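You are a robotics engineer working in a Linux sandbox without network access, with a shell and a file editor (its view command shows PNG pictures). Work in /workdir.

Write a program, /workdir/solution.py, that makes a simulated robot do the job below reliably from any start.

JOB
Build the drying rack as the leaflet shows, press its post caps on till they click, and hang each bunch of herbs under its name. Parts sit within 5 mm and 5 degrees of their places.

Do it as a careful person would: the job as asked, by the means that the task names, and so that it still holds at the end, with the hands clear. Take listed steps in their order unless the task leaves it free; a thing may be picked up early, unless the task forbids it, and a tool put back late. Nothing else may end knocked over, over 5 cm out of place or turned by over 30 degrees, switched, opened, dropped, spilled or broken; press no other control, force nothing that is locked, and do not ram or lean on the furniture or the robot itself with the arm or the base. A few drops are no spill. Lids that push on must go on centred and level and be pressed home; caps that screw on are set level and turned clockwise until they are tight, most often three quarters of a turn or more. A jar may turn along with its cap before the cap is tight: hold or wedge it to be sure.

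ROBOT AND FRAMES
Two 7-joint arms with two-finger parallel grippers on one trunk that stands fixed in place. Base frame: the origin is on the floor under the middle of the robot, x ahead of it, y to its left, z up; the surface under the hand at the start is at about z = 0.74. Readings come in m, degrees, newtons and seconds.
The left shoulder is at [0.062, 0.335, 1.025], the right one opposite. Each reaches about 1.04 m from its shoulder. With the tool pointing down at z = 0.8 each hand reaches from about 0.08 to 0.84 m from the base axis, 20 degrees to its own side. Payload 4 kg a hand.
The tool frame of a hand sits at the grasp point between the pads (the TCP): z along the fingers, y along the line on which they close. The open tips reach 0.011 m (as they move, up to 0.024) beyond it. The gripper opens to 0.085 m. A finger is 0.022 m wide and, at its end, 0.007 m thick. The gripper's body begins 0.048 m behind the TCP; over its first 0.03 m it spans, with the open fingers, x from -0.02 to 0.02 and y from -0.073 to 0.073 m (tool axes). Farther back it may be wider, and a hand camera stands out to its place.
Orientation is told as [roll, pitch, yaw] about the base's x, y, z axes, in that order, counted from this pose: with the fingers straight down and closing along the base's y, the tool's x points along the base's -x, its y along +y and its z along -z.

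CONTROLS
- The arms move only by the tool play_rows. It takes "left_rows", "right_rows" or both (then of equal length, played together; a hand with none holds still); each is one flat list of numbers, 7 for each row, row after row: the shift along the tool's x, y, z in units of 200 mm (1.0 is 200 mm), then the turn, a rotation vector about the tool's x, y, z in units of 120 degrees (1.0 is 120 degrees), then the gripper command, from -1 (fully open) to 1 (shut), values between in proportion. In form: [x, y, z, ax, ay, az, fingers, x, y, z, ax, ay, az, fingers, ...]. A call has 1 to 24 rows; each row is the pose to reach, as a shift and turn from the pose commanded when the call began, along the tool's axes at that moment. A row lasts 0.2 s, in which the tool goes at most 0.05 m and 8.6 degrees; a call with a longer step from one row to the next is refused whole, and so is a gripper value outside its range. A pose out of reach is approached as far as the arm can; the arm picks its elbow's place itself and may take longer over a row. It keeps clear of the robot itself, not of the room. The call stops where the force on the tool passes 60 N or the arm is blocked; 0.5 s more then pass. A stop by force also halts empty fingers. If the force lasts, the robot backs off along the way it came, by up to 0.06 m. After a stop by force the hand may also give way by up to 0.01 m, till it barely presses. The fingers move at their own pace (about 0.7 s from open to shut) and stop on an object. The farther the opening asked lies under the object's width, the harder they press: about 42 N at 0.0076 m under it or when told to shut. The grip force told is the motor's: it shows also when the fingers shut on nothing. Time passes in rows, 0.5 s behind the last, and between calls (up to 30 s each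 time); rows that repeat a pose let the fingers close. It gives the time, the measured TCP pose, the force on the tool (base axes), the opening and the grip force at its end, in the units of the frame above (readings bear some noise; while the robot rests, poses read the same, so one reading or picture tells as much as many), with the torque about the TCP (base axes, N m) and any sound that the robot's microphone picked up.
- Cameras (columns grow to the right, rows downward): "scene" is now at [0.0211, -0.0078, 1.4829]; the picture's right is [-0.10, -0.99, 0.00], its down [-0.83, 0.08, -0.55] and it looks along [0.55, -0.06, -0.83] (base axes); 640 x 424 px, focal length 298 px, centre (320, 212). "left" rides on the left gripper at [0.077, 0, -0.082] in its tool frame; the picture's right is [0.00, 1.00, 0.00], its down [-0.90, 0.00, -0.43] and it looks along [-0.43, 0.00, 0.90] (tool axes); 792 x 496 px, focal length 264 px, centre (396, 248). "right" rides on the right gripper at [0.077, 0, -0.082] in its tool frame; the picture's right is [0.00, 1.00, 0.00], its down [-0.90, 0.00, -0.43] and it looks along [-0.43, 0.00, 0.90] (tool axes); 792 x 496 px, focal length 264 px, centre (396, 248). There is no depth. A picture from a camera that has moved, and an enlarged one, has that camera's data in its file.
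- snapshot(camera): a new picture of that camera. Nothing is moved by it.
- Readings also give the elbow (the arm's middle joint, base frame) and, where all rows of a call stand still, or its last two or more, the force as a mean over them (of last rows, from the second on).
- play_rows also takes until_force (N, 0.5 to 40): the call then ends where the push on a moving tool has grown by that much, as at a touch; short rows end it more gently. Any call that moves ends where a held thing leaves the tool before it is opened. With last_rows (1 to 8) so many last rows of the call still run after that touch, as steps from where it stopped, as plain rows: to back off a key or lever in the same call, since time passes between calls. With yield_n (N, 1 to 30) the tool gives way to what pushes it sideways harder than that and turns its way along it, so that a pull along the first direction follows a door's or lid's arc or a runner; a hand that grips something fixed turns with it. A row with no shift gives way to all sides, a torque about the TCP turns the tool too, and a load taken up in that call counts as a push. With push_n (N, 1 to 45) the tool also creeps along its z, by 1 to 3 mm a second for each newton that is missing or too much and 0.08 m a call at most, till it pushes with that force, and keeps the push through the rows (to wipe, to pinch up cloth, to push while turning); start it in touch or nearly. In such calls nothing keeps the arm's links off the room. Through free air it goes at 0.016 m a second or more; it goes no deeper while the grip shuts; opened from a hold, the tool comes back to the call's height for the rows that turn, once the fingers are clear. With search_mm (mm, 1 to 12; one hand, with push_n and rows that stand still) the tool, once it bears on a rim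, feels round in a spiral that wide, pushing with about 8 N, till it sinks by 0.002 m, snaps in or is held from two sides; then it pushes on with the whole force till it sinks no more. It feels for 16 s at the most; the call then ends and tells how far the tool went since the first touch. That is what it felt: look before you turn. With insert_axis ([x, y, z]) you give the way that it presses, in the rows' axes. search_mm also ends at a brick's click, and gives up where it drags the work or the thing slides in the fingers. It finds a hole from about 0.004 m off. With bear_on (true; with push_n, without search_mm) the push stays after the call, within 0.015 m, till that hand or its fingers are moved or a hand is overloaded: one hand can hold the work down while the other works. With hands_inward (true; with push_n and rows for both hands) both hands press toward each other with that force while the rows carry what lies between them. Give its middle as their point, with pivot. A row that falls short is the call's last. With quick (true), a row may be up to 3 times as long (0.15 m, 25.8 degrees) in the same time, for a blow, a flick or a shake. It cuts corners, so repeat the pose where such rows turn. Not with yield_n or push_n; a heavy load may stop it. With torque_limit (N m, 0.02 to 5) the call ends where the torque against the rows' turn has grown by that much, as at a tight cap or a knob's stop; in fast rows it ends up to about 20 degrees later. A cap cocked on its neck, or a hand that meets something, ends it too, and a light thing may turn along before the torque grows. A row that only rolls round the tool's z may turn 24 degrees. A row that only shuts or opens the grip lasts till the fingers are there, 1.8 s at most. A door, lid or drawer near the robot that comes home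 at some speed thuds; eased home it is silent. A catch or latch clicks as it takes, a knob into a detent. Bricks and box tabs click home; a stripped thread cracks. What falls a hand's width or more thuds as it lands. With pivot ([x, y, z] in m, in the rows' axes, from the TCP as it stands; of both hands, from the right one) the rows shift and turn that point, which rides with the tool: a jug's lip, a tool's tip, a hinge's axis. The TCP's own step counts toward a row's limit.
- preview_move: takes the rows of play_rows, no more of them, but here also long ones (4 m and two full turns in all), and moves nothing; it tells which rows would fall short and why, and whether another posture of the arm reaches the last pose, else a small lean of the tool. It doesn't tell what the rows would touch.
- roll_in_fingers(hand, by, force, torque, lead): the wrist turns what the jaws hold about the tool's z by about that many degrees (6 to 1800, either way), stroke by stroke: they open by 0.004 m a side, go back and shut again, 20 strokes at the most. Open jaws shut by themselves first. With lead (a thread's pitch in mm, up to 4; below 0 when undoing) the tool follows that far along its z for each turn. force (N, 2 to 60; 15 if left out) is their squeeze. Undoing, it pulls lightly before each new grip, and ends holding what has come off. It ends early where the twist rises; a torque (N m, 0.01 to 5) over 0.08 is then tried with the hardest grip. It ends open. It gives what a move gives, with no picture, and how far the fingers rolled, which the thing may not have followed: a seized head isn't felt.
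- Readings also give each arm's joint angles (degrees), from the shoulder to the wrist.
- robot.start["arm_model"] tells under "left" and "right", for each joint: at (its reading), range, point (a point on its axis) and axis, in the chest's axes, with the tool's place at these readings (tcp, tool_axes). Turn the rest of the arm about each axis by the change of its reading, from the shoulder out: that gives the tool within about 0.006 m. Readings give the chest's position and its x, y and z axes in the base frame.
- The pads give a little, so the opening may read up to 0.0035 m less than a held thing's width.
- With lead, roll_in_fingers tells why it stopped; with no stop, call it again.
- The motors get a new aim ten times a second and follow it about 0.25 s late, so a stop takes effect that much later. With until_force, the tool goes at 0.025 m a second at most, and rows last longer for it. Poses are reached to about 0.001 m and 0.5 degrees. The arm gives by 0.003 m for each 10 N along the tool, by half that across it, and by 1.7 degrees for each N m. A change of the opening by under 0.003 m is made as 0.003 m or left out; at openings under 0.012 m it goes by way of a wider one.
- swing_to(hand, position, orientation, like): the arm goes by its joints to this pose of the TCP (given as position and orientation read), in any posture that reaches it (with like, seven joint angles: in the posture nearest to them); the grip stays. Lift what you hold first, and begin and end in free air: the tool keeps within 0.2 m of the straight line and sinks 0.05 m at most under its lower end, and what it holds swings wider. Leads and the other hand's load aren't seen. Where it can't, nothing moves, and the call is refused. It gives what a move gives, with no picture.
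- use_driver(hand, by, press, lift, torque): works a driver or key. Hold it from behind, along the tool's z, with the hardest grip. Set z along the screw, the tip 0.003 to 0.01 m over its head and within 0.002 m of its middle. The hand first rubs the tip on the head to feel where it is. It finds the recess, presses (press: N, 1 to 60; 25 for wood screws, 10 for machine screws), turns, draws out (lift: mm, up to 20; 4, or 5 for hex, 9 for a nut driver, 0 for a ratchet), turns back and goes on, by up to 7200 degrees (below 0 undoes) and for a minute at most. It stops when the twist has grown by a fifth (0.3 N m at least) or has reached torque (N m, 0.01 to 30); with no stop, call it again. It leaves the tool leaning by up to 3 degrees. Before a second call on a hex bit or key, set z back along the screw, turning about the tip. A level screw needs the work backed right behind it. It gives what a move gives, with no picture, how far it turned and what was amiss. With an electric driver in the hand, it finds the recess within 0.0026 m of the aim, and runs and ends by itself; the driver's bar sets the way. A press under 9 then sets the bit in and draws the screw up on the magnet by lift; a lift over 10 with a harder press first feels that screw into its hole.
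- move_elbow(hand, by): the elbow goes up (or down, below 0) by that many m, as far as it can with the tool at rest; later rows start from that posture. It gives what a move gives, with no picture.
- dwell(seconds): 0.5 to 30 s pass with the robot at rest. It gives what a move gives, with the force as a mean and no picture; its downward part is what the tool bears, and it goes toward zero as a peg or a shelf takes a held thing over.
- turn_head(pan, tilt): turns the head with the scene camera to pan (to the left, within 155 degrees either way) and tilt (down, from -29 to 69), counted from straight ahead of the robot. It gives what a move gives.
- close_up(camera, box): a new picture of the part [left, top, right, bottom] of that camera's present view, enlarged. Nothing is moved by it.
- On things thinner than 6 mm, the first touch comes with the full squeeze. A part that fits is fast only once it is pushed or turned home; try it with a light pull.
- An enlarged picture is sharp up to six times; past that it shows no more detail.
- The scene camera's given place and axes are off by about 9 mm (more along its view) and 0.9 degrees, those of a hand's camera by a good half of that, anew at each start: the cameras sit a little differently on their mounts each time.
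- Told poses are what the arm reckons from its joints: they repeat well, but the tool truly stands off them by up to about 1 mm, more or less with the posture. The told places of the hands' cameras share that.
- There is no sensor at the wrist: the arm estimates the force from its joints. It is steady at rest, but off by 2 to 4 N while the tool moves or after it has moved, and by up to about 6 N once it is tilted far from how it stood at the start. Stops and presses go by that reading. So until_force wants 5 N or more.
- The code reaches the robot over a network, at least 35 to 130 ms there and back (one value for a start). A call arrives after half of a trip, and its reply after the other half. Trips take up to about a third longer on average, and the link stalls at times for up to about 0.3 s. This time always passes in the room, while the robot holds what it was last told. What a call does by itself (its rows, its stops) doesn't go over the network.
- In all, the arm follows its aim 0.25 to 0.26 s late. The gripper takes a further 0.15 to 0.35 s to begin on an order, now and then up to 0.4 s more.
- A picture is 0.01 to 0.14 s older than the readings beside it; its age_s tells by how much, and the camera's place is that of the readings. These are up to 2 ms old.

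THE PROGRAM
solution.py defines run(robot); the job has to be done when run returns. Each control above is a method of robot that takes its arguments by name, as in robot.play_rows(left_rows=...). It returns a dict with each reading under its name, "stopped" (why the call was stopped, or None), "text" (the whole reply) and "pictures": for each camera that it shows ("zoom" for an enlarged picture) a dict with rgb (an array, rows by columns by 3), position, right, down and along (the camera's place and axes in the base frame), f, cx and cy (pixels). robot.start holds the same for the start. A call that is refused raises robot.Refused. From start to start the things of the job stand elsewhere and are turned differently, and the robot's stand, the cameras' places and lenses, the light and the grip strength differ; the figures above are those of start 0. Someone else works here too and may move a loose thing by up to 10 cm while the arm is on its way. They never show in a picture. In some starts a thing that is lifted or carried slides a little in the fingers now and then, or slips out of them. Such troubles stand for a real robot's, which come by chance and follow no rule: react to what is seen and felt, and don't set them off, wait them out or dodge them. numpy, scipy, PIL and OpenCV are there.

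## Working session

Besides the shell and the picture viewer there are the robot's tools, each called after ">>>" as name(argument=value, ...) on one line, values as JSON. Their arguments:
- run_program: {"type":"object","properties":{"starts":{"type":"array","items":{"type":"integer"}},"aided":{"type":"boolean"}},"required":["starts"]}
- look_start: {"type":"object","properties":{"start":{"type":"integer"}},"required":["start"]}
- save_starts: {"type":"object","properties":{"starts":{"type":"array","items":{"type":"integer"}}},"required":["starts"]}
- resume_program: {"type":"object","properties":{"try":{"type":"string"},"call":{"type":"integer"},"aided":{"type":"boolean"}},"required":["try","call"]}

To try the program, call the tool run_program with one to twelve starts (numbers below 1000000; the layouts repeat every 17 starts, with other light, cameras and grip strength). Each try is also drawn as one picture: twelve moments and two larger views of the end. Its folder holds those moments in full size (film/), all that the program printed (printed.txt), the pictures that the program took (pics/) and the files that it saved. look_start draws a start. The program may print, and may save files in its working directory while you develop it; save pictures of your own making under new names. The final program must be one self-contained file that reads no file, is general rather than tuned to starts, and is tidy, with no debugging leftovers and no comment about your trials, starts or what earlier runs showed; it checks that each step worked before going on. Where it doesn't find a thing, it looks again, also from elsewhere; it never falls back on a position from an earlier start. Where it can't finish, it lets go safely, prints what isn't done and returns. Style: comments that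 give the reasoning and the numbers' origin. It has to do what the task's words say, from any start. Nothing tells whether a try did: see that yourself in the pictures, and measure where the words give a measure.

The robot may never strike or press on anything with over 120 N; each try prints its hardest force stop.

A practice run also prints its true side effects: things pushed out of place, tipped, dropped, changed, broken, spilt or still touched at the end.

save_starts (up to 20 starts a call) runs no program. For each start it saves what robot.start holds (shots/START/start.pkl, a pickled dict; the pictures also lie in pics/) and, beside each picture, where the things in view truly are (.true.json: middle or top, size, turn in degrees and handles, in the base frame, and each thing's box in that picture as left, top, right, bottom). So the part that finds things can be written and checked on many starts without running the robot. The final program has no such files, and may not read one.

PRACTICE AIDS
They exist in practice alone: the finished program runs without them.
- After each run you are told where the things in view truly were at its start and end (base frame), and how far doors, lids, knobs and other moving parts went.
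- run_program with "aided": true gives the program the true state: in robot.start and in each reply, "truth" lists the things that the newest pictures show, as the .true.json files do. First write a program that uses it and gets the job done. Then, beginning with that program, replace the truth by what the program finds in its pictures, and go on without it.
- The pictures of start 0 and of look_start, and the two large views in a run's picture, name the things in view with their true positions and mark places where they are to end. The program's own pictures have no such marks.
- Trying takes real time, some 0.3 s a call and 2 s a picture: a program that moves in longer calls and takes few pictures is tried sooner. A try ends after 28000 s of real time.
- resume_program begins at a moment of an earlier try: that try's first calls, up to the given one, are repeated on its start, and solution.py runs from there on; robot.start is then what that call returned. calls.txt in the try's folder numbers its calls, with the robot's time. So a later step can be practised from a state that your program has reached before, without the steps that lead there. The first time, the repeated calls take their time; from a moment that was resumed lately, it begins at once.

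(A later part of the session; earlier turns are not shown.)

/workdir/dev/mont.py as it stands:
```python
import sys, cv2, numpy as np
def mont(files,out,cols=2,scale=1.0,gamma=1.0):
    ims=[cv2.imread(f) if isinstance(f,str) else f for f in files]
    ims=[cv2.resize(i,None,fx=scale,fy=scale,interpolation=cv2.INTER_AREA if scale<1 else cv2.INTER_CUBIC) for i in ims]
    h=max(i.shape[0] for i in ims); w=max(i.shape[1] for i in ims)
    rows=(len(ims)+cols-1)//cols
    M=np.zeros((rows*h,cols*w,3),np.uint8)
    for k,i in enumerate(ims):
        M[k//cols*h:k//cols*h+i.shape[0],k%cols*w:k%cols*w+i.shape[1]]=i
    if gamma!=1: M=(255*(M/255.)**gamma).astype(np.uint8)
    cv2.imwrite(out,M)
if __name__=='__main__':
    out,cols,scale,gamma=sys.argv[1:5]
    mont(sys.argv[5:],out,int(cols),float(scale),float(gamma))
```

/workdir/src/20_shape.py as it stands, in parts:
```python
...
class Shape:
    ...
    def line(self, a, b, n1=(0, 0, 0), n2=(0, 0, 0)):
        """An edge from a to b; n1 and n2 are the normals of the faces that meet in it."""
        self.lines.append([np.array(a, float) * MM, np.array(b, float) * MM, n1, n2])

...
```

```bash
cd /workdir; cat src/40_kin.py dev/load.py dev/mini.py dev/show.py dev/t_pad.py; cat solution.py
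```

```text
# ---------------------------------------------------------------- kinematics

class Chain:
    """One arm's joints, from robot.start["arm_model"]. Joint angles are in degrees, and all
    methods work on many postures at once."""

    def __init__(self, model, chest):
        self.rest = np.array(model["at"])
        self.low, self.high = np.array(model["range"]).T
        self.points = apply(chest, model["point"])
        self.axes = unit(np.array(model["axis"]) @ chest[:3, :3].T)
        self.tool = chest @ pose(model["tcp"], Rotation.from_matrix(np.array(model["tool_axes"]).T).as_matrix())
        self.cross = np.array([np.cross(np.eye(3), a) for a in self.axes])

    def forward(self, q):
        """Tool poses, and each joint's point and axis."""
        q = np.radians(np.atleast_2d(q) - self.rest)
        R, t = np.tile(np.eye(3), (len(q), 1, 1)), np.zeros((len(q), 3))
        points, axes = np.zeros((2, len(q), 7, 3))
        for j, K in enumerate(self.cross):
            points[:, j], axes[:, j] = R @ self.points[j] + t, R @ self.axes[j]
            R = R @ (np.eye(3) + np.sin(q[:, j, None, None]) * K + (1 - np.cos(q[:, j, None, None])) * (K @ K))
            t = points[:, j] - R @ self.points[j]
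        T = np.tile(np.eye(4), (len(q), 1, 1))
        T[:, :3, :3], T[:, :3, 3] = R @ self.tool[:3, :3], R @ self.tool[:3, 3] + t
        return T, points, axes

    def solve(self, targets, q, steps=12):
        """Damped least squares from the postures q. Returns postures, and which of them arrive."""
        q = np.array(np.atleast_2d(q), float)
        targets = np.broadcast_to(targets, (len(q), 4, 4))
        lever = np.r_[1, 1, 1, 0.3, 0.3, 0.3]  # a turn counts at the hand's length
        for step in range(steps + 1):
            T, points, axes = self.forward(q)
            spin = Rotation.from_matrix(targets[:, :3, :3] @ T[:, :3, :3].transpose(0, 2, 1)).as_rotvec()
            error = np.hstack([targets[:, :3, 3] - T[:, :3, 3], spin]) * lever
            size = np.linalg.norm(error, axis=1)
            if step == steps or size.max() < 0.1 * MM:
                return q, size < 1 * MM
            J = np.concatenate([np.cross(axes, T[:, None, :3, 3] - points), axes], axis=2) * lever
            damping = (1e-4 + 0.1 * size ** 2)[:, None, None] * np.eye(6)
            q += np.degrees(J @ np.linalg.solve(J.transpose(0, 2, 1) @ J + damping, error[..., None]))[..., 0]
            q = wrap(q)

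    def strain(self, q):
        """How awkward postures are: near a joint's stop, arm stretched, wrist straight, or
        elbow low. Infinite within 4 degrees of a stop."""
        q = np.atleast_2d(q)
        room = np.minimum(q - self.low, self.high - q)
        elbow = self.forward(q)[1][:, 3]
        cost = np.sum(np.maximum(0, 1 - room / (30, 30, 30, 20, 30, 25, 25)) ** 2, axis=1) * 3
        cost += np.maximum(0, 1 - q[:, 3] / 45) ** 2 * 6 + np.maximum(0, 1 - np.abs(q[:, 5]) / 25) ** 2
        cost += ((self.points[1, 2] + 0.42 - elbow[:, 2]) / 0.3) ** 2
        cost += (np.maximum(0, 0.25 - elbow[:, 1] * np.sign(self.points[1, 1])) / 0.15) ** 2
        return np.where(room.min(1) > 4, cost, np.inf)

    def postures(self, target):
        """All kinds of postures that reach a pose, the easiest first."""
        shoulder, wrist = self.points[1], apply(target, apply(inv(self.tool), self.points[5]))
        span = np.linalg.norm(np.diff(self.points[[1, 3, 5]], axis=0), axis=1).sum()
        if np.linalg.norm(wrist - shoulder) > span:
            return np.zeros((0, 7))
        seeds = np.random.default_rng(0).uniform((-150, 0, -120, 30, -150, -100, -170), (150, 90, 120, 130, 150, 100, 170), (70, 7))
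        seeds[:, 0] = seeds[:, 0] * 0.6
        q, arrived = self.solve(target, seeds, 25)
        q = q[arrived]
        cost = self.strain(q) if len(q) else np.zeros(0)
        return q[np.argsort(cost)[:np.isfinite(cost).sum()]]


import pickle,sys,glob,time,json
for f in sorted(glob.glob('/workdir/src/[1-9]*.py')): exec(compile(open(f).read(),f,'exec'))
sys.path.insert(0,'/workdir/dev'); from mont import mont
np.set_printoptions(suppress=True,precision=2,linewidth=170)
R0=np.diag([-1.,1,-1])
def toolof(r,h): return pose(r[h+'_position'],Rotation.from_euler('xyz',r[h+'_orientation'],degrees=True).as_matrix()@R0)
def overlay(v,items,scale=1):
    im=np.clip(255*(v.smooth[:,:,::-1]/255)**0.8,0,255).astype(np.uint8).copy()
    if scale!=1: im=cv2.resize(im,None,fx=scale,fy=scale,interpolation=cv2.INTER_CUBIC)
    for s,T in items:
        e=Edges(v,s,T,1.5*MM,[o for o in items if o[1] is not T])
        if not len(e.uv): continue
        p,w=e.nearest(0*e.step,0.35*MM)
        for uv,ww in zip(e.uv,w): cv2.circle(im,tuple(int(round(((c+.5)*scale-.5)*16)) for c in uv),16,(0,255,0) if ww>.25 else (0,0,255),-1,cv2.LINE_AA,4)
    return im
import numpy as np, cv2, pickle
from scipy.spatial.transform import Rotation as Rot
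R0 = np.diag([-1.,1,-1])
def ori(r,p,y): return Rot.from_euler('xyz',[r,p,y],degrees=True).as_matrix()@R0
class H:
    def __init__(s,robot):
        s.r=robot; s.last=robot.start; s.g={'left':-1,'right':-1}; s.log=[]
    def pose(s,h): return np.array(s.last[h+'_position']), ori(*s.last[h+'_orientation'])
    def go(s,h,p,R=None,g=None,v=0.045,w=8.0,**kw):
        p0,Rc=s.pose(h)
        if R is None: R=Rc
        if g is not None: s.g[h]=g
        d=Rc.T@(np.array(p)-p0); rv=Rot.from_matrix(Rc.T@R).as_rotvec(degrees=True)
        n=max(1,int(np.ceil(max(np.linalg.norm(d)/v,np.linalg.norm(rv)/w))))
        m=min(n,23)
        rows=[]
        for i in list(range(1,m+1))+[m]:
            rows+=list(d*i/n/0.2)+list(rv*i/n/120)+[s.g[h]]
        s.last=s.r.play_rows(**{h+'_rows':[float(x) for x in rows]},**kw)
        print(h,'go',np.round(p,4),'->',s.last[h+'_position'],s.last[h+'_orientation'],s.last['stopped'],s.last[h+'_wrist_force'],s.last[h+'_width'],s.last[h+'_joint angles'],'t',s.last['time'], list(s.last.get('pictures',{})))
        if m<n and not s.last['stopped']: return s.go(h,p,R,None,v,w,**kw)
        return s.last
    def grip(s,h,g):
        s.g[h]=g
        s.last=s.r.play_rows(**{h+'_rows':[0,0,0,0,0,0,g]})
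        print(h,'grip',g,s.last[h+'_width'],s.last[h+'_finger_force'])
    def pic(s,cam,box=None,tag=''):
        r=s.r.snapshot(camera=cam) if box is None else s.r.close_up(camera=cam,box=box)
        p=list(r['pictures'].values())[0]
        s.log.append(dict(tag=tag,cam=cam,box=box,pic=p,read={k:v for k,v in s.last.items() if k not in('pictures',)}))
        return p
    def save(s): pickle.dump(s.log,open('log.pkl','wb'))
CP=np.array([0.077,0,-0.082])
def look(h,hand,t,dist,rpy,half=None,tag='',full=True):
    R=ori(*rpy); d=R@np.array([-np.sin(0.26),0,np.cos(0.26)])
    p=np.array(t)-dist*d-R@CP
    h.go(hand,p,R)
    P=h.pic(hand,None,tag)
    if half: zoom(h,hand,P,t,half,tag)
    return P
def zoom(h,hand,P,t,half,tag=''):
    v=np.array(t)-P['position']; z=v@P['along']; u=P['cx']+P['f']*(v@P['right'])/z; w=P['cy']+P['f']*(v@P['down'])/z
    a=max(P['f']*half/z,66); b=a*496/792
    u=np.clip(u,a,792-a); w=np.clip(w,b,496-b)
    return h.pic(hand,[int(u-a),int(w-b),int(u+a),int(w+b)],tag+'z')
import sys,pickle,cv2,numpy as np
sys.path.insert(0,'/workdir/dev')
from mont import mont
L=pickle.load(open(sys.argv[1]+'/log.pkl','rb'))
idx=[int(a) for a in sys.argv[4:]]
ims=[]
for i in idx:
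    im=L[i]['pic']['rgb'][:,:,::-1].copy(); cv2.putText(im,f"{i} {L[i]['tag']}",(5,20),0,0.7,(0,255,255),2); ims.append(im)
mont(ims,'/workdir/pics/m.png',int(sys.argv[2]),float(sys.argv[3]),0.8)
exec(open('/workdir/dev/load.py').read())
L=pickle.load(open('/workdir/runs/004_start3/log.pkl','rb')); d,m,Ts,cams=pickle.load(open('/workdir/dev/ba.pkl','rb'))
for i in (0,2,8,17,21,25,29,37):
    l=L[i]; h=l['cam']; M=m[h=='right']; v=View(h,l['pic'],M); c,sh=calibrate_on_pads(v,toolof(l['read'],h),l['read'][h+'_width']); print(i,h,c[:3,3]*1000,round(sh,2))
out=[]
for i in range(37):
    s=pickle.load(open(f'/workdir/shots/{i}/start.pkl','rb'))
    for h in('left','right'):
        v=View(h,s['pictures'][h]); c,sh=calibrate_on_pads(v,toolof(s,h),s[h+'_width']); out.append(np.r_[c[:3,3]*1000,sh])
out=np.array(out); print(out.mean(0),out.std(0),out.min(0),out.max(0)); print(np.sort(out[:,3])[:10])
import itertools

import cv2
import numpy as np
from scipy.spatial.transform import Rotation

MM = 0.001
X, Y, Z = np.eye(3)


# ---------------------------------------------------------------- poses (4 x 4 matrices)

def pose(p=(0, 0, 0), R=np.eye(3)):
    T = np.eye(4)
    T[:3, :3], T[:3, 3] = R, p
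    return T


def shift(x=0.0, y=0.0, z=0.0):
    return pose((x, y, z))


def turn(axis, degrees):
    return pose(R=Rotation.from_rotvec(np.radians(degrees) * np.asarray(axis, float)).as_matrix())


def inv(T):
    return pose(-T[:3, :3].T @ T[:3, 3], T[:3, :3].T)


def apply(T, points):
    return np.asarray(points, float) @ T[:3, :3].T + T[:3, 3]


def unit(v):
    v = np.asarray(v, float)
    return v / (np.linalg.norm(v, axis=-1, keepdims=True) + 1e-12)


def twist(x):
    """The pose of a shift x[:3] and a rotation vector x[3:] (radians)."""
    return pose(x[:3], Rotation.from_rotvec(x[3:]).as_matrix())


def untwist(T):
    return np.r_[T[:3, 3], Rotation.from_matrix(T[:3, :3]).as_rotvec()]


def apart(A, B):
    """Distance (m) and angle (degrees) between two poses."""
    x = untwist(inv(A) @ B)
    return np.linalg.norm(x[:3]), np.degrees(np.linalg.norm(x[3:]))


def between(A, B, t):
    return A @ twist(t * untwist(inv(A) @ B))


def heading(v):
    return np.degrees(np.arctan2(v[1], v[0]))


def wrap(degrees):
    return (degrees + 180) % 360 - 180


def spread(mm, degrees):
    """Standard deviations of a pose's six freedoms, from mm and degrees (one or three each)."""
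    return np.r_[np.ones(3) * mm * MM, np.radians(np.ones(3) * degrees)]


# ---------------------------------------------------------------- kinematics

class Chain:
    """One arm's joints, from robot.start["arm_model"]. Joint angles are in degrees, and all
    methods work on many postures at once."""

    def __init__(self, model, chest):
        self.rest = np.array(model["at"])
        self.low, self.high = np.array(model["range"]).T
        self.points = apply(chest, model["point"])
        self.axes = unit(np.array(model["axis"]) @ chest[:3, :3].T)
        self.tool = chest @ pose(model["tcp"], Rotation.from_matrix(np.array(model["tool_axes"]).T).as_matrix())
        self.cross = np.array([np.cross(np.eye(3), a) for a in self.axes])

    def forward(self, q):
        """Tool poses, and each joint's point and axis."""
        q = np.radians(np.atleast_2d(q) - self.rest)
        R, t = np.tile(np.eye(3), (len(q), 1, 1)), np.zeros((len(q), 3))
        points, axes = np.zeros((2, len(q), 7, 3))
        for j, K in enumerate(self.cross):
            points[:, j], axes[:, j] = R @ self.points[j] + t, R @ self.axes[j]
            R = R @ (np.eye(3) + np.sin(q[:, j, None, None]) * K + (1 - np.cos(q[:, j, None, None])) * (K @ K))
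            t = points[:, j] - R @ self.points[j]
        T = np.tile(np.eye(4), (len(q), 1, 1))
        T[:, :3, :3], T[:, :3, 3] = R @ self.tool[:3, :3], R @ self.tool[:3, 3] + t
        return T, points, axes

    def solve(self, targets, q, steps=12):
        """Damped least squares from the postures q. Returns postures, and which of them arrive."""
        q = np.array(np.atleast_2d(q), float)
        targets = np.broadcast_to(targets, (len(q), 4, 4))
        lever = np.r_[1, 1, 1, 0.3, 0.3, 0.3]  # a turn counts at the hand's length
        for step in range(steps + 1):
            T, points, axes = self.forward(q)
            spin = Rotation.from_matrix(targets[:, :3, :3] @ T[:, :3, :3].transpose(0, 2, 1)).as_rotvec()
            error = np.hstack([targets[:, :3, 3] - T[:, :3, 3], spin]) * lever
            size = np.linalg.norm(error, axis=1)
            if step == steps or size.max() < 0.1 * MM:
                return q, size < 1 * MM
            J = np.concatenate([np.cross(axes, T[:, None, :3, 3] - points), axes], axis=2) * lever
            damping = (1e-4 + 0.1 * size ** 2)[:, None, None] * np.eye(6)
            q += np.degrees(J @ np.linalg.solve(J.transpose(0, 2, 1) @ J + damping, error[..., None]))[..., 0]
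            q = wrap(q)

    def strain(self, q):
        """How awkward postures are: near a joint's stop, arm stretched, wrist straight, or
        elbow low. Infinite within 4 degrees of a stop."""
        q = np.atleast_2d(q)
        room = np.minimum(q - self.low, self.high - q)
        elbow = self.forward(q)[1][:, 3]
        cost = np.sum(np.maximum(0, 1 - room / (30, 30, 30, 20, 30, 25, 25)) ** 2, axis=1) * 3
        cost += np.maximum(0, 1 - q[:, 3] / 45) ** 2 * 6 + np.maximum(0, 1 - np.abs(q[:, 5]) / 25) ** 2
        cost += ((self.points[1, 2] + 0.42 - elbow[:, 2]) / 0.3) ** 2
        cost += (np.maximum(0, 0.25 - elbow[:, 1] * np.sign(self.points[1, 1])) / 0.15) ** 2
        return np.where(room.min(1) > 4, cost, np.inf)

    def postures(self, target):
        """All kinds of postures that reach a pose, the easiest first."""
        shoulder, wrist = self.points[1], apply(target, apply(inv(self.tool), self.points[5]))
        span = np.linalg.norm(np.diff(self.points[[1, 3, 5]], axis=0), axis=1).sum()
        if np.linalg.norm(wrist - shoulder) > span:
            return np.zeros((0, 7))
        seeds = np.random.default_rng(0).uniform((-150, 0, -120, 30, -150, -100, -170), (150, 90, 120, 130, 150, 100, 170), (70, 7))
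        seeds[:, 0] = seeds[:, 0] * 0.6
        q, arrived = self.solve(target, seeds, 25)
        q = q[arrived]
        cost = self.strain(q) if len(q) else np.zeros(0)
        return q[np.argsort(cost)[:np.isfinite(cost).sum()]]


import numpy as np, cv2, pickle
from scipy.spatial.transform import Rotation as Rot
R0 = np.diag([-1.,1,-1])
def ori(r,p,y): return Rot.from_euler('xyz',[r,p,y],degrees=True).as_matrix()@R0
class H:
    def __init__(s,robot):
        s.r=robot; s.last=robot.start; s.g={'left':-1,'right':-1}; s.log=[]
    def pose(s,h): return np.array(s.last[h+'_position']), ori(*s.last[h+'_orientation'])
    def go(s,h,p,R=None,g=None,v=0.045,w=8.0,**kw):
        p0,Rc=s.pose(h)
        if R is None: R=Rc
        if g is not None: s.g[h]=g
        d=Rc.T@(np.array(p)-p0); rv=Rot.from_matrix(Rc.T@R).as_rotvec(degrees=True)
        n=max(1,int(np.ceil(max(np.linalg.norm(d)/v,np.linalg.norm(rv)/w))))
        m=min(n,23)
        rows=[]
        for i in list(range(1,m+1))+[m]:
            rows+=list(d*i/n/0.2)+list(rv*i/n/120)+[s.g[h]]
        s.last=s.r.play_rows(**{h+'_rows':[float(x) for x in rows]},**kw)
        print(h,'go',np.round(p,4),'->',s.last[h+'_position'],s.last[h+'_orientation'],s.last['stopped'],s.last[h+'_wrist_force'],s.last[h+'_width'],s.last[h+'_joint angles'],'t',s.last['time'], list(s.last.get('pictures',{})))
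        if m<n and not s.last['stopped']: return s.go(h,p,R,None,v,w,**kw)
        return s.last
    def grip(s,h,g):
        s.g[h]=g
        s.last=s.r.play_rows(**{h+'_rows':[0,0,0,0,0,0,g]})
        print(h,'grip',g,s.last[h+'_width'],s.last[h+'_finger_force'])
    def pic(s,cam,box=None,tag=''):
        r=s.r.snapshot(camera=cam) if box is None else s.r.close_up(camera=cam,box=box)
        p=list(r['pictures'].values())[0]
        s.log.append(dict(tag=tag,cam=cam,box=box,pic=p,read={k:v for k,v in s.last.items() if k not in('pictures',)}))
        return p
    def save(s): pickle.dump(s.log,open('log.pkl','wb'))
CP=np.array([0.077,0,-0.082])
def look(h,hand,t,dist,rpy,half=None,tag='',full=True):
    R=ori(*rpy); d=R@np.array([-np.sin(0.26),0,np.cos(0.26)])
    p=np.array(t)-dist*d-R@CP
    h.go(hand,p,R)
    P=h.pic(hand,None,tag)
    if half: zoom(h,hand,P,t,half,tag)
    return P
def zoom(h,hand,P,t,half,tag=''):
    v=np.array(t)-P['position']; z=v@P['along']; u=P['cx']+P['f']*(v@P['right'])/z; w=P['cy']+P['f']*(v@P['down'])/z
    a=max(P['f']*half/z,66); b=a*496/792
    u=np.clip(u,a,792-a); w=np.clip(w,b,496-b)
    return h.pic(hand,[int(u-a),int(w-b),int(u+a),int(w+b)],tag+'z')
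def run(robot):
    s=robot.start; h=H(robot)
    chest=pose(s['chest position'],np.array(s['chest axes']).T)
    C={k:Chain(s['arm_model'][k],chest) for k in('left','right')}
    def swing(k,p,rpy,n=0):
        T=pose(p,ori(*rpy)); q=C[k].postures(T)[n]
        try:
            h.last=robot.swing_to(hand=k,position=list(map(float,p)),orientation=list(map(float,rpy)),like=[float(a) for a in q])
            print('swing',q.round(1),h.last[k+'_joint angles'],h.last[k+'_position'],h.last[k+'_orientation'],h.last['time'],h.last['stopped'], h.last['text'][:150].split('time')[0])
        except robot.Refused as e: print('refused',q.round(1),e)
    swing('right',[0.35,-0.6,1.05],(0,0,90))
    swing('left',[0.45,0.0,1.25],(0,-90,-90))
    h.last=robot.turn_head(pan=0,tilt=25)
    h.pic('scene',[160,100,480,312],'hand')
    swing('left',[0.45,0.0,1.25],(-90,0,0))
    h.pic('scene',[160,100,480,312],'hand')
    swing('left',[0.45,0.0,1.1],(0,0,90))
    h.pic('scene',[160,100,480,312],'hand')
    h.last=robot.turn_head(pan=0,tilt=69)
    h.pic('scene',None,'hand')
    swing('left',[0.671,0.088,0.9],(0,0,177))
    h.go('left',[0.671,0.088,0.785],None,-0.5)
    h.go('left',[0.671,0.088,0.785],None,-0.5)
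    h.grip('left',1)
    r=robot.dwell(seconds=1); print(r['left_wrist_force'],r['left_wrist_torque'])
    h.go('left',[0.671,0.088,0.825],None,v=0.01)
    r=robot.dwell(seconds=1); print(r['left_wrist_force'],r['left_wrist_torque'])
    h.last=robot.turn_head(pan=0,tilt=50)
    h.pic('scene',[220,130,420,262],'lift')
    h.go('left',[0.661,0.088,0.785],None,v=0.01)
    h.grip('left',-0.5)
    h.go('left',[0.661,0.088,0.9])
    h.save()
```

View /workdir/start0/pics/000_scene.png

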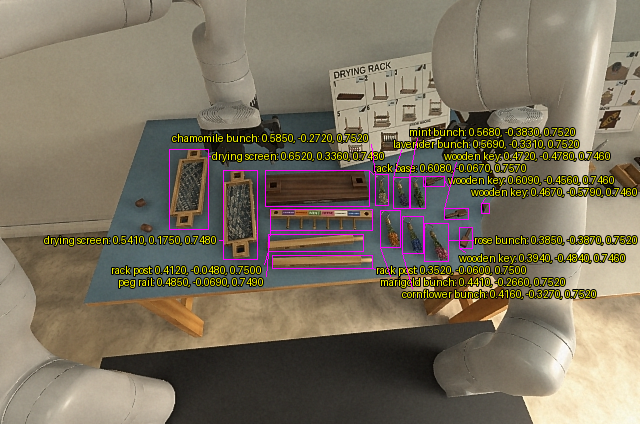

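```bash
cd /workdir; ls shots/0 shots/0/pics; python3 -c "
import json
d=json.load(open('shots/0/pics/'+[f for f in __import__('os').listdir('shots/0/pics') if 'scene.true' in f][0]))
print(json.dumps(d)[:3500])"; cat runs/006_start3/printed.txt | tail -50; ls pics
```

```text
shots/0:
pics
start.pkl

shots/0/pics:
000_left.json
000_left.png
000_left.true.json
000_right.json
000_right.png
000_right.true.json
000_scene.json
000_scene.png
000_scene.true.json
{"time_s": 0.0, "things": [{"name": "rack base", "centre": [0.608, -0.067, 0.757], "size": [0.32, 0.11, 0.034], "yaw": -91.0, "tilt": 0, "foot_top_z": [0.74, 0.774], "box": [265, 170, 369, 206]}, {"name": "rack post", "centre": [0.352, -0.06, 0.75], "size": [0.02, 0.02, 0.27], "yaw": 87.0, "tilt": 90, "foot_top_z": [0.74, 0.76], "box": [272, 255, 372, 268]}, {"name": "drying screen", "centre": [0.541, 0.175, 0.748], "size": [0.312, 0.09, 0.016], "yaw": 5.0, "tilt": 0, "foot_top_z": [0.74, 0.756], "box": [223, 170, 257, 259]}, {"name": "wooden key", "centre": [0.467, -0.579, 0.746], "size": [0.02, 0.071, 0.012], "yaw": 83.0, "tilt": 0, "foot_top_z": [0.74, 0.752], "box": [481, 203, 489, 213]}, {"name": "wooden key", "centre": [0.609, -0.456, 0.746], "size": [0.02, 0.071, 0.012], "yaw": -162.0, "tilt": 0, "foot_top_z": [0.74, 0.752], "box": [423, 176, 444, 186]}, {"name": "rack post", "centre": [0.412, -0.048, 0.75], "size": [0.02, 0.02, 0.27], "yaw": 91.0, "tilt": 90, "foot_top_z": [0.74, 0.76], "box": [268, 234, 363, 251]}, {"name": "drying screen", "centre": [0.652, 0.336, 0.748], "size": [0.312, 0.09, 0.016], "yaw": 2.0, "tilt": 0, "foot_top_z": [0.74, 0.756], "box": [169, 149, 208, 229]}, {"name": "wooden key", "centre": [0.394, -0.484, 0.746], "size": [0.02, 0.071, 0.012], "yaw": -128.0, "tilt": 0, "foot_top_z": [0.74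, 0.752], "box": [459, 227, 472, 248]}, {"name": "wooden key", "centre": [0.472, -0.478, 0.746], "size": [0.02, 0.071, 0.012], "yaw": 12.0, "tilt": 0, "foot_top_z": [0.74, 0.752], "box": [444, 208, 468, 219]}, {"name": "lavender bunch", "centre": [0.569, -0.331, 0.752], "size": [0.032, 0.024, 0.124], "yaw": -89.0, "tilt": 90, "foot_top_z": [0.74, 0.764], "box": [393, 177, 410, 208]}, {"name": "marigold bunch", "centre": [0.441, -0.266, 0.752], "size": [0.032, 0.024, 0.124], "yaw": -86.0, "tilt": 90, "foot_top_z": [0.74, 0.764], "box": [380, 210, 400, 247]}, {"name": "mint bunch", "centre": [0.568, -0.383, 0.752], "size": [0.032, 0.024, 0.124], "yaw": -92.0, "tilt": 90, "foot_top_z": [0.74, 0.764], "box": [409, 176, 425, 208]}, {"name": "rose bunch", "centre": [0.385, -0.387, 0.752], "size": [0.032, 0.024, 0.124], "yaw": -83.0, "tilt": 90, "foot_top_z": [0.74, 0.764], "box": [424, 223, 448, 261]}, {"name": "chamomile bunch", "centre": [0.585, -0.272, 0.752], "size": [0.032, 0.024, 0.124], "yaw": -96.0, "tilt": 90, "foot_top_z": [0.74, 0.764], "box": [375, 174, 388, 205]}, {"name": "cornflower bunch", "centre": [0.416, -0.327, 0.752], "size": [0.032, 0.024, 0.124], "yaw": -86.0, "tilt": 90, "foot_top_z": [0.74, 0.764], "box": [402, 216, 423, 253]}, {"name": "peg rail", "centre": [0.485, -0.069, 0.749], "size": [0.304, 0.061, 0.018], "yaw": -96.0, "tilt": 0, "foot_top_z": [0.74, 0.758], "box": [270, 209, 372, 230]}]}
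swing [-39.3  12.4   4.9  91.6  -1.1  76.  -45.7] [-37.4, 12.3, 7.3, 91.7, -1.7, 76.0, -45.2] [0.3497, -0.5998, 1.0502] [-0.1, -0.1, 89.8] 5.6 None 
swing [  7.6  17.8   6.1 106.2 -92.5  89.5 -56.1] [5.6, 17.8, 3.6, 106.4, -92.4, 88.8, -55.8] [0.45, 0.0001, 1.25] [161.9, -89.9, 108.3] 16.3 None 
swing [   4.8   17.9    2.5  106.1  -92.    88.4 -146.1] [4.1, 17.8, 1.7, 106.1, -91.8, 88.0, -146.1] [0.4502, -0.0, 1.25] [-89.9, 0.0, 0.1] 23.2 None 
swing [ 28.8  29.6 -22.   59.2  10.7  93.   42.4] [28.5, 29.5, -22.5, 59.4, 10.9, 92.8, 42.4] [0.4498, 0.0, 1.1004] [-0.1, 0.1, 89.9] 33.5 None 
swing [ 14.6  57.3 -21.7  43.5  18.3  81.5 -26.5] [15.1, 57.4, -20.1, 43.1, 17.0, 81.7, -25.9] [0.6713, 0.0885, 0.8999] [-0.1, -0.1, 177.1] 39.6 None 
left go [0.671 0.088 0.785] -> [0.6708, 0.0878, 0.7848] [-0.1, -0.2, 177.1] None [0.4, -0.2, 0.9] 0.0644 [14.3, 63.6, -20.0, 51.7, 19.4, 67.5, -28.2] t 41.0 []
left go [0.671 0.088 0.785] -> [0.6709, 0.0875, 0.7855] [-0.1, -0.1, 177.1] None [0.3, -0.1, 0.9] 0.0644 [14.3, 63.6, -20.0, 51.7, 19.4, 67.5, -28.2] t 42.0 []
left grip 1 0.044 26.4
[0.3, -0.2, 1.0] [0.07, 0.08, 0.29]
left go [0.671 0.088 0.825] -> [0.6707, 0.0881, 0.8246] [0.0, 0.0, 177.0] None [0.3, -1.3, -5.8] 0.0444 [14.3, 60.8, -20.2, 50.2, 18.6, 71.5, -27.5] t 47.1 []
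[-0.8, -0.5, -3.7] [0.43, 0.05, 0.08]
left go [0.661 0.088 0.785] -> [0.6631, 0.0886, 0.7906] [0.3, 0.2, 177.9] None [0.9, 1.7, 3.9] 0.044 [14.0, 61.7, -19.5, 54.9, 18.6, 65.7, -29.2] t 51.9 []
left grip -0.5 0.064 0.1
left go [0.661 0.088 0.9  ] -> [0.6599, 0.087, 0.8945] [-0.2, 0.1, 177.0] None [0.1, 0.4, 0.2] 0.0636 [15.1, 55.5, -19.8, 48.1, 16.7, 78.6, -27.0] t 55.4 []
m.png
m0.png
m1.png
m2.png
```

```bash
cd /workdir; for r in runs/*; do echo $r; ls $r $r/pics | tr '\n' ' '; echo; done; python3 - <<'E'
import pickle
for r in ('003_start3','004_start3','002_start0'):
    try:
        L=pickle.load(open(f'/workdir/runs/{r}/log.pkl','rb')); print(r,[(i,l['tag'],l['cam']) for i,l in enumerate(L)])
    except Exception as e: print(r,e)
E
```

```text
runs/002_start0
runs/002_start0: calls.txt film film.png pics printed.txt solution.py  runs/002_start0/pics: 000_left.json 000_left.png 000_right.json 000_right.png 000_scene.json 000_scene.png 001_zoom.json 001_zoom.png 002_zoom.json 002_zoom.png 003_zoom.json 003_zoom.png 004_zoom.json 004_zoom.png 005_zoom.json 005_zoom.png 006_zoom.json 006_zoom.png 
runs/003_start3
runs/003_start3: calls.txt film film.png log.pkl pics printed.txt solution.py  runs/003_start3/pics: 000_left.json 000_left.png 000_right.json 000_right.png 000_scene.json 000_scene.png 001_zoom.json 001_zoom.png 002_zoom.json 002_zoom.png 003_zoom.json 003_zoom.png 004_zoom.json 004_zoom.png 005_zoom.json 005_zoom.png 006_zoom.json 006_zoom.png 008_left.json 008_left.png 010_left.json 010_left.png 011_zoom.json 011_zoom.png 014_left.json 014_left.png 015_zoom.json 015_zoom.png 
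runs/004_start3
runs/004_start3: calls.txt film film.png log.pkl pics printed.txt solution.py  runs/004_start3/pics: 000_left.json 000_left.png 000_right.json 000_right.png 000_scene.json 000_scene.png 002_left.json 002_left.png 003_zoom.json 003_zoom.png 005_left.json 005_left.png 006_zoom.json 006_zoom.png 009_left.json 009_left.png 010_zoom.json 010_zoom.png 012_left.json 012_left.png 013_zoom.json 013_zoom.png 016_left.json 016_left.png 017_zoom.json 017_zoom.png 019_left.json 019_left.png 020_zoom.json 020_zoom.png 023_left.json 023_left.png 024_zoom.json 024_zoom.png 026_left.json 026_left.png 027_zoom.json 027_zoom.png 028_zoom.json 028_zoom.png 031_left.json 031_left.png 032_zoom.json 032_zoom.png 034_left.json 034_left.png 035_zoom.json 035_zoom.png 038_left.json 038_left.png 039_zoom.json 039_zoom.png 041_left.json 041_left.png 042_zoom.json 042_zoom.png 046_right.json 046_right.png 047_zoom.json 047_zoom.png 049_right.json 049_right.png 050_zoom.json 050_zoom.png 053_right.json 053_right.png 054_zoom.json 054_zoom.png 056_right.json 056_right.png 057_zoom.json 057_zoom.png 060_right.json 060_right.png 061_zoom.json 061_zoom.png 063_right.json 063_right.png 064_zoom.json 064_zoom.png 066_right.json 066_right.png 067_zoom.json 067_zoom.png 070_right.json 070_right.png 072_right.json 072_right.png 073_scene.json 073_scene.png 
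runs/005_start3
runs/005_start3: calls.txt film film.png pics printed.txt solution.py  runs/005_start3/pics: 000_left.json 000_left.png 000_right.json 000_right.png 000_scene.json 000_scene.png 006_zoom.json 006_zoom.png 
runs/006_start3
runs/006_start3: calls.txt film film.png log.pkl pics printed.txt solution.py  runs/006_start3/pics: 000_left.json 000_left.png 000_right.json 000_right.png 000_scene.json 000_scene.png 006_zoom.json 006_zoom.png 009_zoom.json 009_zoom.png 012_zoom.json 012_zoom.png 014_scene.json 014_scene.png 025_zoom.json 025_zoom.png 
003_start3 [(0, 'leaf', 'scene'), (1, 'leaf', 'scene'), (2, 'leaf', 'scene'), (3, 'leaf', 'scene'), (4, 'leaf', 'scene'), (5, 'leaf', 'scene'), (6, 'a', 'left'), (7, 'b', 'left'), (8, 'b', 'left'), (9, 'cap', 'left'), (10, 'cap', 'left')]
004_start3 [(0, 'ov', 'left'), (1, 'ovz', 'left'), (2, 'ov', 'left'), (3, 'ovz', 'left'), (4, 'ov', 'left'), (5, 'ovz', 'left'), (6, 'ov', 'left'), (7, 'ovz', 'left'), (8, 'sock', 'left'), (9, 'sockz', 'left'), (10, 'rail', 'left'), (11, 'railz', 'left'), (12, 'peg', 'left'), (13, 'pegz', 'left'), (14, 'holes', 'left'), (15, 'holesz', 'left'), (16, 'tenonz', 'left'), (17, 'ear', 'left'), (18, 'earz', 'left'), (19, 'screen', 'left'), (20, 'screenz', 'left'), (21, 'cap', 'left'), (22, 'capz', 'left'), (23, 'cap', 'left'), (24, 'capz', 'left'), (25, 'key', 'right'), (26, 'keyz', 'right'), (27, 'key', 'right'), (28, 'keyz', 'right'), (29, 'bunch', 'right'), (30, 'bunchz', 'right'), (31, 'bunch', 'right'), (32, 'bunchz', 'right'), (33, 'tenon', 'right'), (34, 'tenonz', 'right'), (35, 'ov', 'right'), (36, 'ovz', 'right'), (37, 'ov', 'right'), (38, 'ovz', 'right'), (39, 'grip', 'right'), (40, 'grip', 'right'), (41, 'sc', 'scene')]
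002_start0 [Errno 2] No such file or directory: '/workdir/runs/002_start0/log.pkl'
```

```bash
cd /workdir; python3 dev/show.py runs/003_start3 2 1.3 0 1 2 3 4 5
```

```text
(no output)
```

View /workdir/pics/m.png

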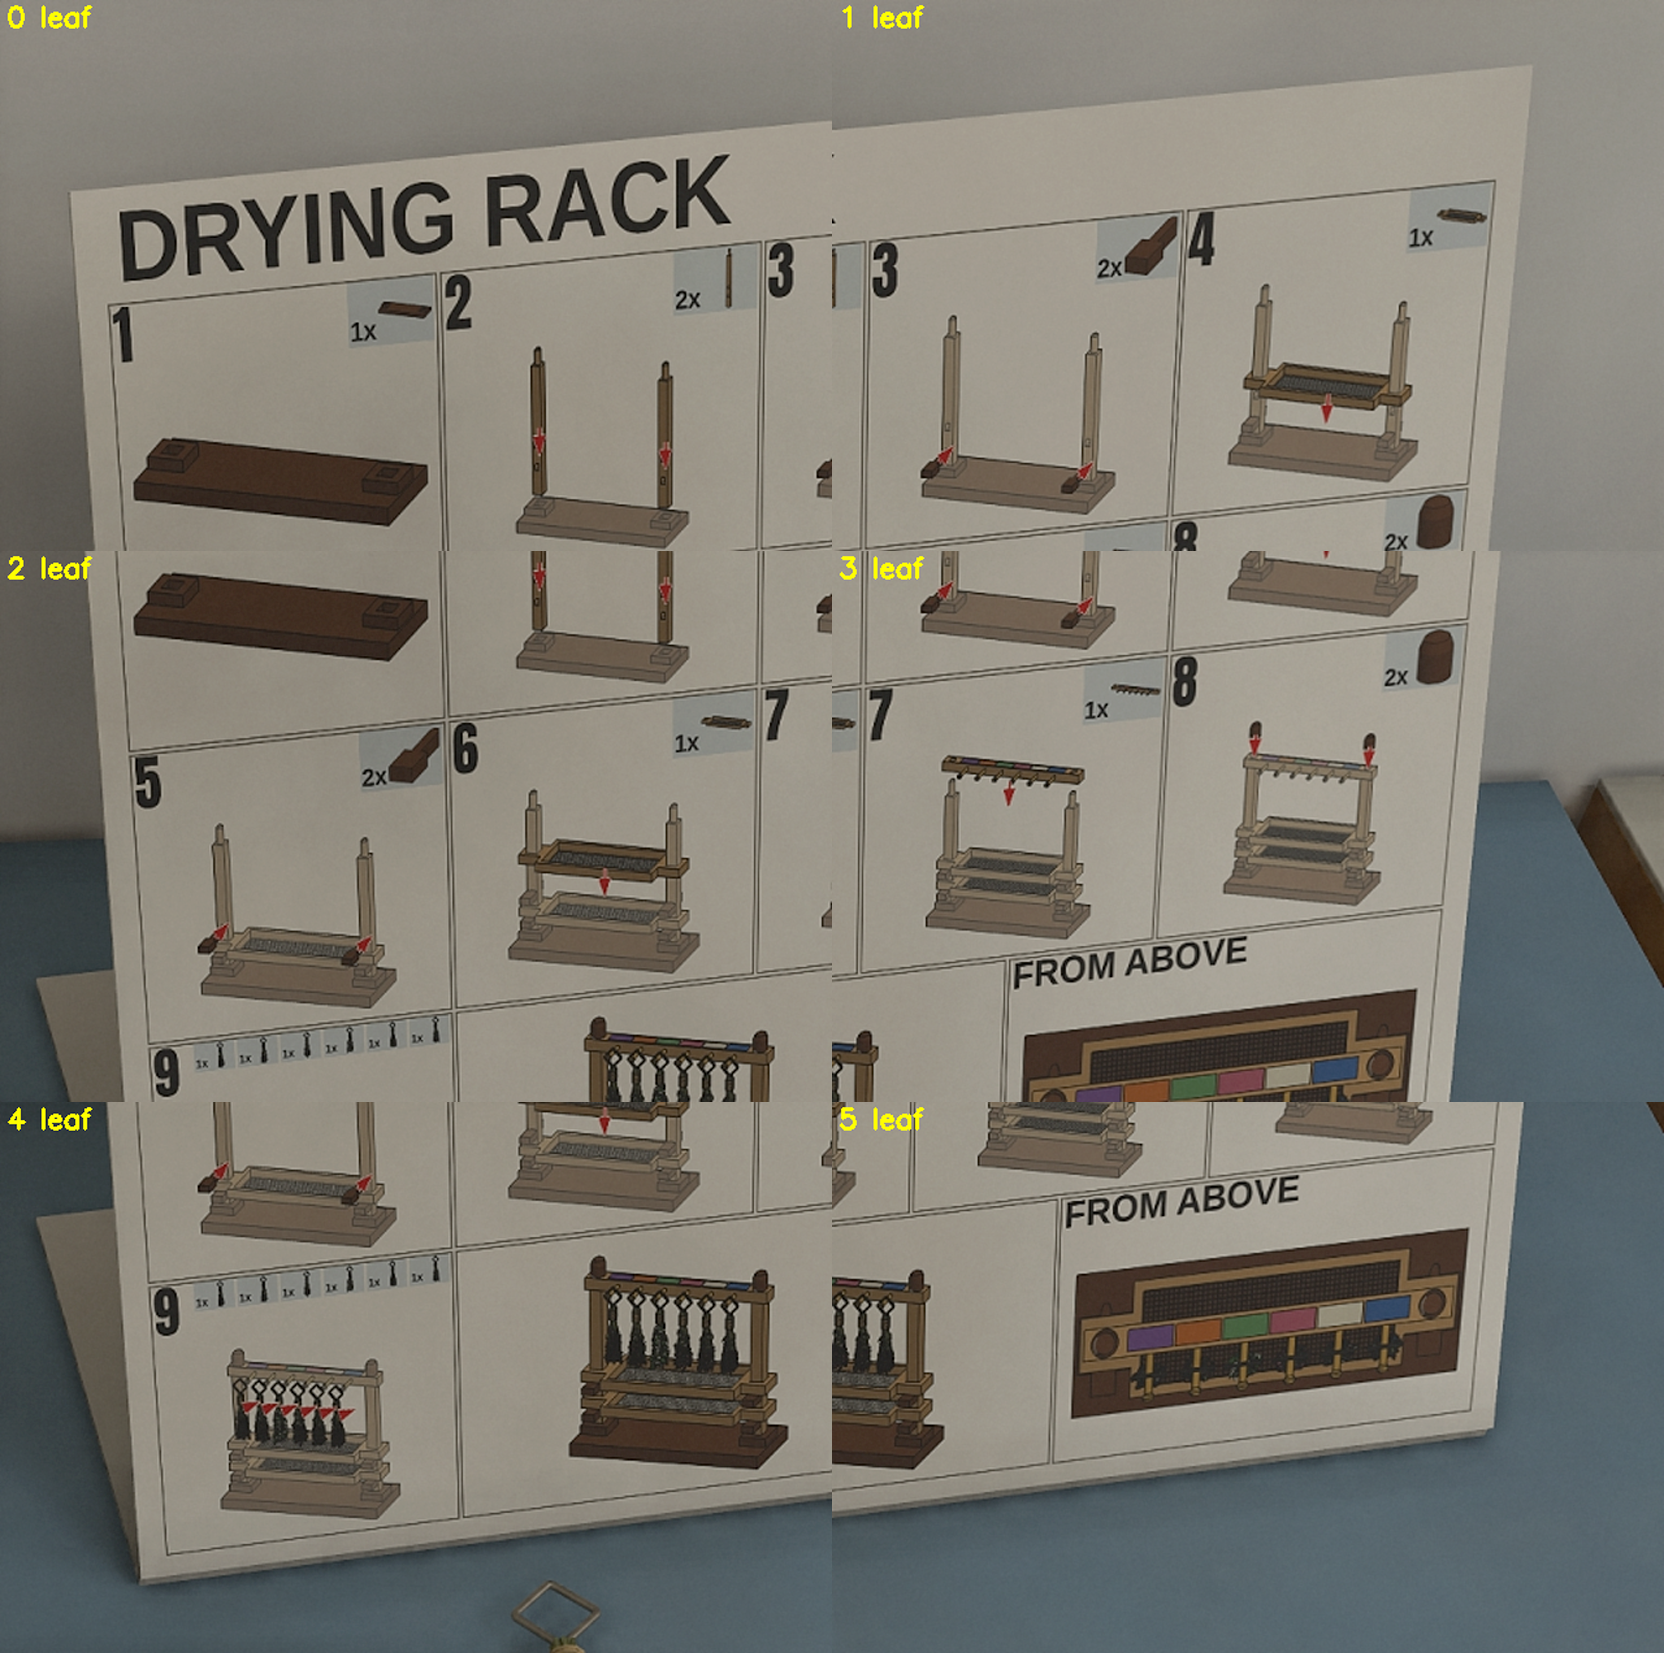

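```bash
cd /workdir; python3 - <<'E'
import pickle,cv2,numpy as np
L=pickle.load(open('runs/003_start3/log.pkl','rb'))
im=L[5]['pic']['rgb'][:,:,::-1]
src=(np.float32([[1076,1274],[1469,1228],[1456,1374],[1072,1418]])-[832,1102])/1.3
S=5
dst=(np.float32([[-160,-55],[160,-55],[160,55],[-160,55]])+[170,65])*S
H=cv2.getPerspectiveTransform(np.float32(src),np.float32(dst))
o=cv2.warpPerspective(im,H,(340*S,130*S),flags=cv2.INTER_CUBIC)
o=np.clip(255*(o/170.)**0.6,0,255).astype(np.uint8)
for y in range(-50,60,10):
    cv2.line(o,(0,(y+65)*S),(25,(y+65)*S),(0,0,255),1); cv2.putText(o,str(-y),(0,(y+65)*S-2),0,0.4,(0,0,255))
    cv2.line(o,(330*S,(y+65)*S),(340*S,(y+65)*S),(0,0,255),1)
cv2.imwrite('pics/m.png',o)
E
```

```text
(no output)
```

View /workdir/pics/m.png

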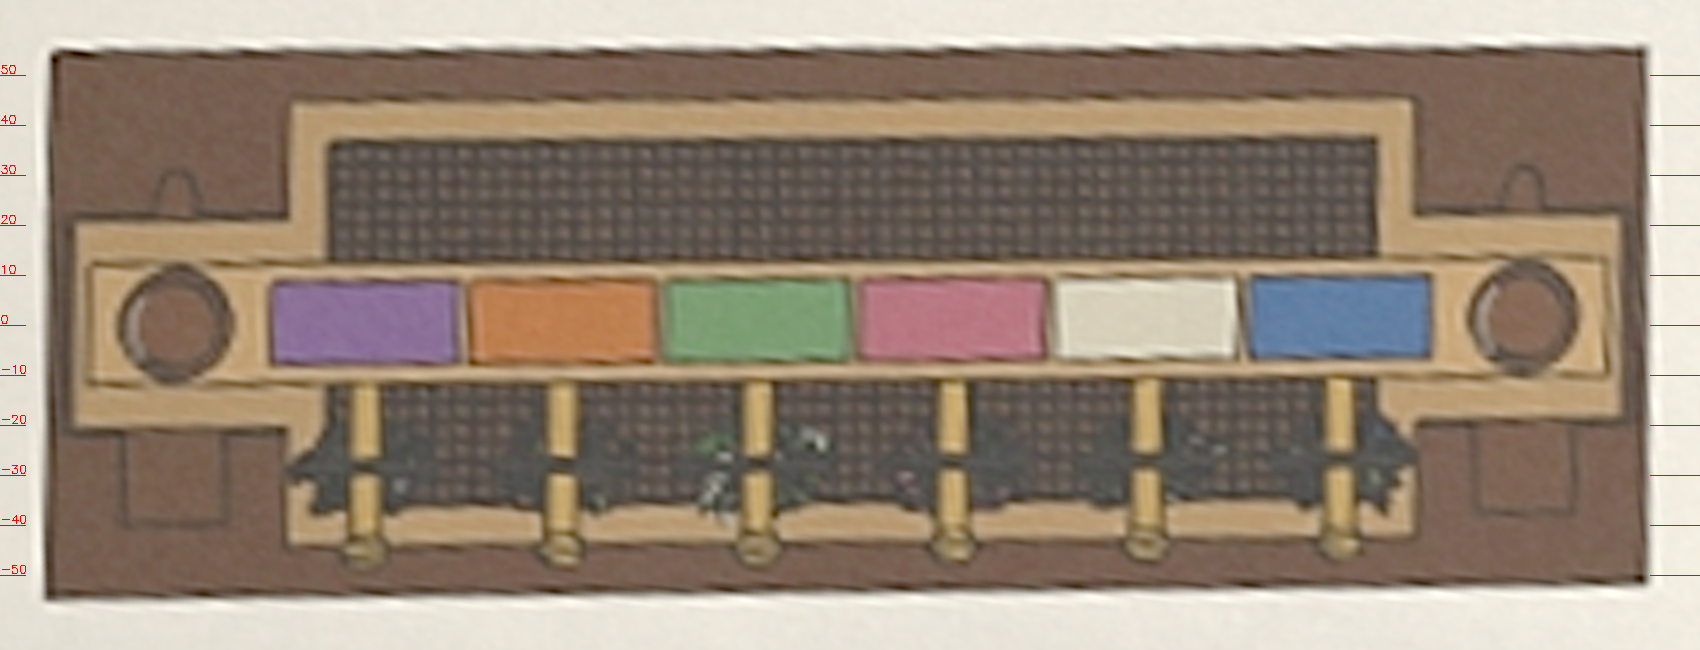

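```bash
cd /workdir; cat > dev/truth.py <<'E'
import json,glob
def truth(n):
    out=[]
    for k in range(n%17,37,17):
        for f in glob.glob(f'/workdir/shots/{k}/pics/*.true.json'):
            for t in json.load(open(f))['things']:
                if not any(o['name']==t['name'] and sum((a-b)**2 for a,b in zip(o['centre'],t['centre']))<1e-4 for o in out) and (k==n or n>36 or True):
                    t=dict(t,src=k); out.append(t)
    return out
def truth1(n):
    out=[]
    for f in glob.glob(f'/workdir/shots/{n}/pics/*.true.json'):
        for t in json.load(open(f))['things']:
            if not any(o['name']==t['name'] and o['centre']==t['centre'] for o in out): out.append(t)
    return out
E
python3 - <<'E'
import sys; sys.path.insert(0,'/workdir/dev')
from truth import *
import cv2,numpy as np
from mont import mont
ims=[]
for n in range(17):
    c=[truth1(k) for k in range(n,37,17)]
    T=max(c,key=len)
    print(n,[len(x) for x in c],[(t['centre'][:2],t['yaw']) for x in c for t in x if t['name']=='rack base'])
    im=np.full((330,500,3),255,np.uint8); S=380
    P=lambda x,y:(int((0.62-y)*S),int((1.05-x)*S))
    for x in (0.3,0.5,0.7,0.9): cv2.line(im,P(x,1),P(x,-1),(220,220,220),1)
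    cv2.line(im,P(0,0),P(2,0),(220,220,220),1)
    for t in T:
        sx,sy,sz=t['size']
        if t['tilt']>45: sy=sz
        a=np.radians(t['yaw']); R=np.array([[np.cos(a),-np.sin(a)],[np.sin(a),np.cos(a)]])
        if 'post' in t['name']: sx,sy=0.27,0.02
        pts=np.array([[-1,-1],[1,-1],[1,1],[-1,1]])*[sx/2,sy/2]@R.T+t['centre'][:2]
        col={'rack base':(30,60,120),'peg rail':(0,150,255),'wooden key':(0,0,0),'rack post':(100,180,200),'drying screen':(150,150,150)}.get(t['name'],(0,160,0))
        cv2.fillConvexPoly(im,np.array([P(*p) for p in pts]),col)
        if t['name'] in('rack base','peg rail'): cv2.circle(im,P(*(R@[0,-sy/2]+t['centre'][:2])),4,(0,0,255),-1)
    cv2.putText(im,str(n),(5,25),0,0.8,(255,0,0),2); cv2.rectangle(im,(0,0),(499,329),(0,0,0),1)
    ims.append(im)
mont(ims,'/workdir/pics/m.png',4,1,1)
E
```

```text
0 [16, 16, 16] [([0.608, -0.067], -91.0), ([0.608, -0.067], -91.0), ([0.608, -0.067], -91.0)]
1 [16, 16, 16] [([0.574, -0.055], -98.0), ([0.574, -0.055], -98.0), ([0.574, -0.055], -98.0)]
2 [16, 16, 16] [([0.672, 0.048], -90.0), ([0.672, 0.048], -90.0), ([0.672, 0.048], -90.0)]
3 [16, 16] [([0.664, -0.047], -93.0), ([0.664, -0.047], -93.0)]
4 [16, 16] [([0.625, -0.115], -88.0), ([0.625, -0.115], -88.0)]
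5 [16, 16] [([0.794, 0.055], -81.0), ([0.794, 0.055], -81.0)]
6 [16, 16] [([0.616, -0.056], -102.0), ([0.616, -0.056], -102.0)]
7 [16, 16] [([0.712, -0.009], -93.0), ([0.712, -0.009], -93.0)]
8 [16, 16] [([0.577, 0.044], -96.0), ([0.577, 0.044], -96.0)]
9 [16, 16] [([0.711, 0.079], -3.0), ([0.711, 0.079], -3.0)]
10 [16, 16] [([0.705, -0.02], 166.0), ([0.705, -0.02], 166.0)]
11 [16, 16] [([0.734, -0.001], -14.0), ([0.734, -0.001], -14.0)]
12 [16, 16] [([0.774, 0.092], -88.0), ([0.774, 0.092], -88.0)]
13 [16, 16] [([0.693, 0.032], -91.0), ([0.693, 0.032], -91.0)]
14 [16, 16] [([0.712, 0.048], -101.0), ([0.712, 0.048], -101.0)]
15 [16, 16] [([0.72, 0.071], -169.0), ([0.72, 0.071], -169.0)]
16 [16, 16] [([0.849, -0.039], -166.0), ([0.849, -0.039], -166.0)]
```

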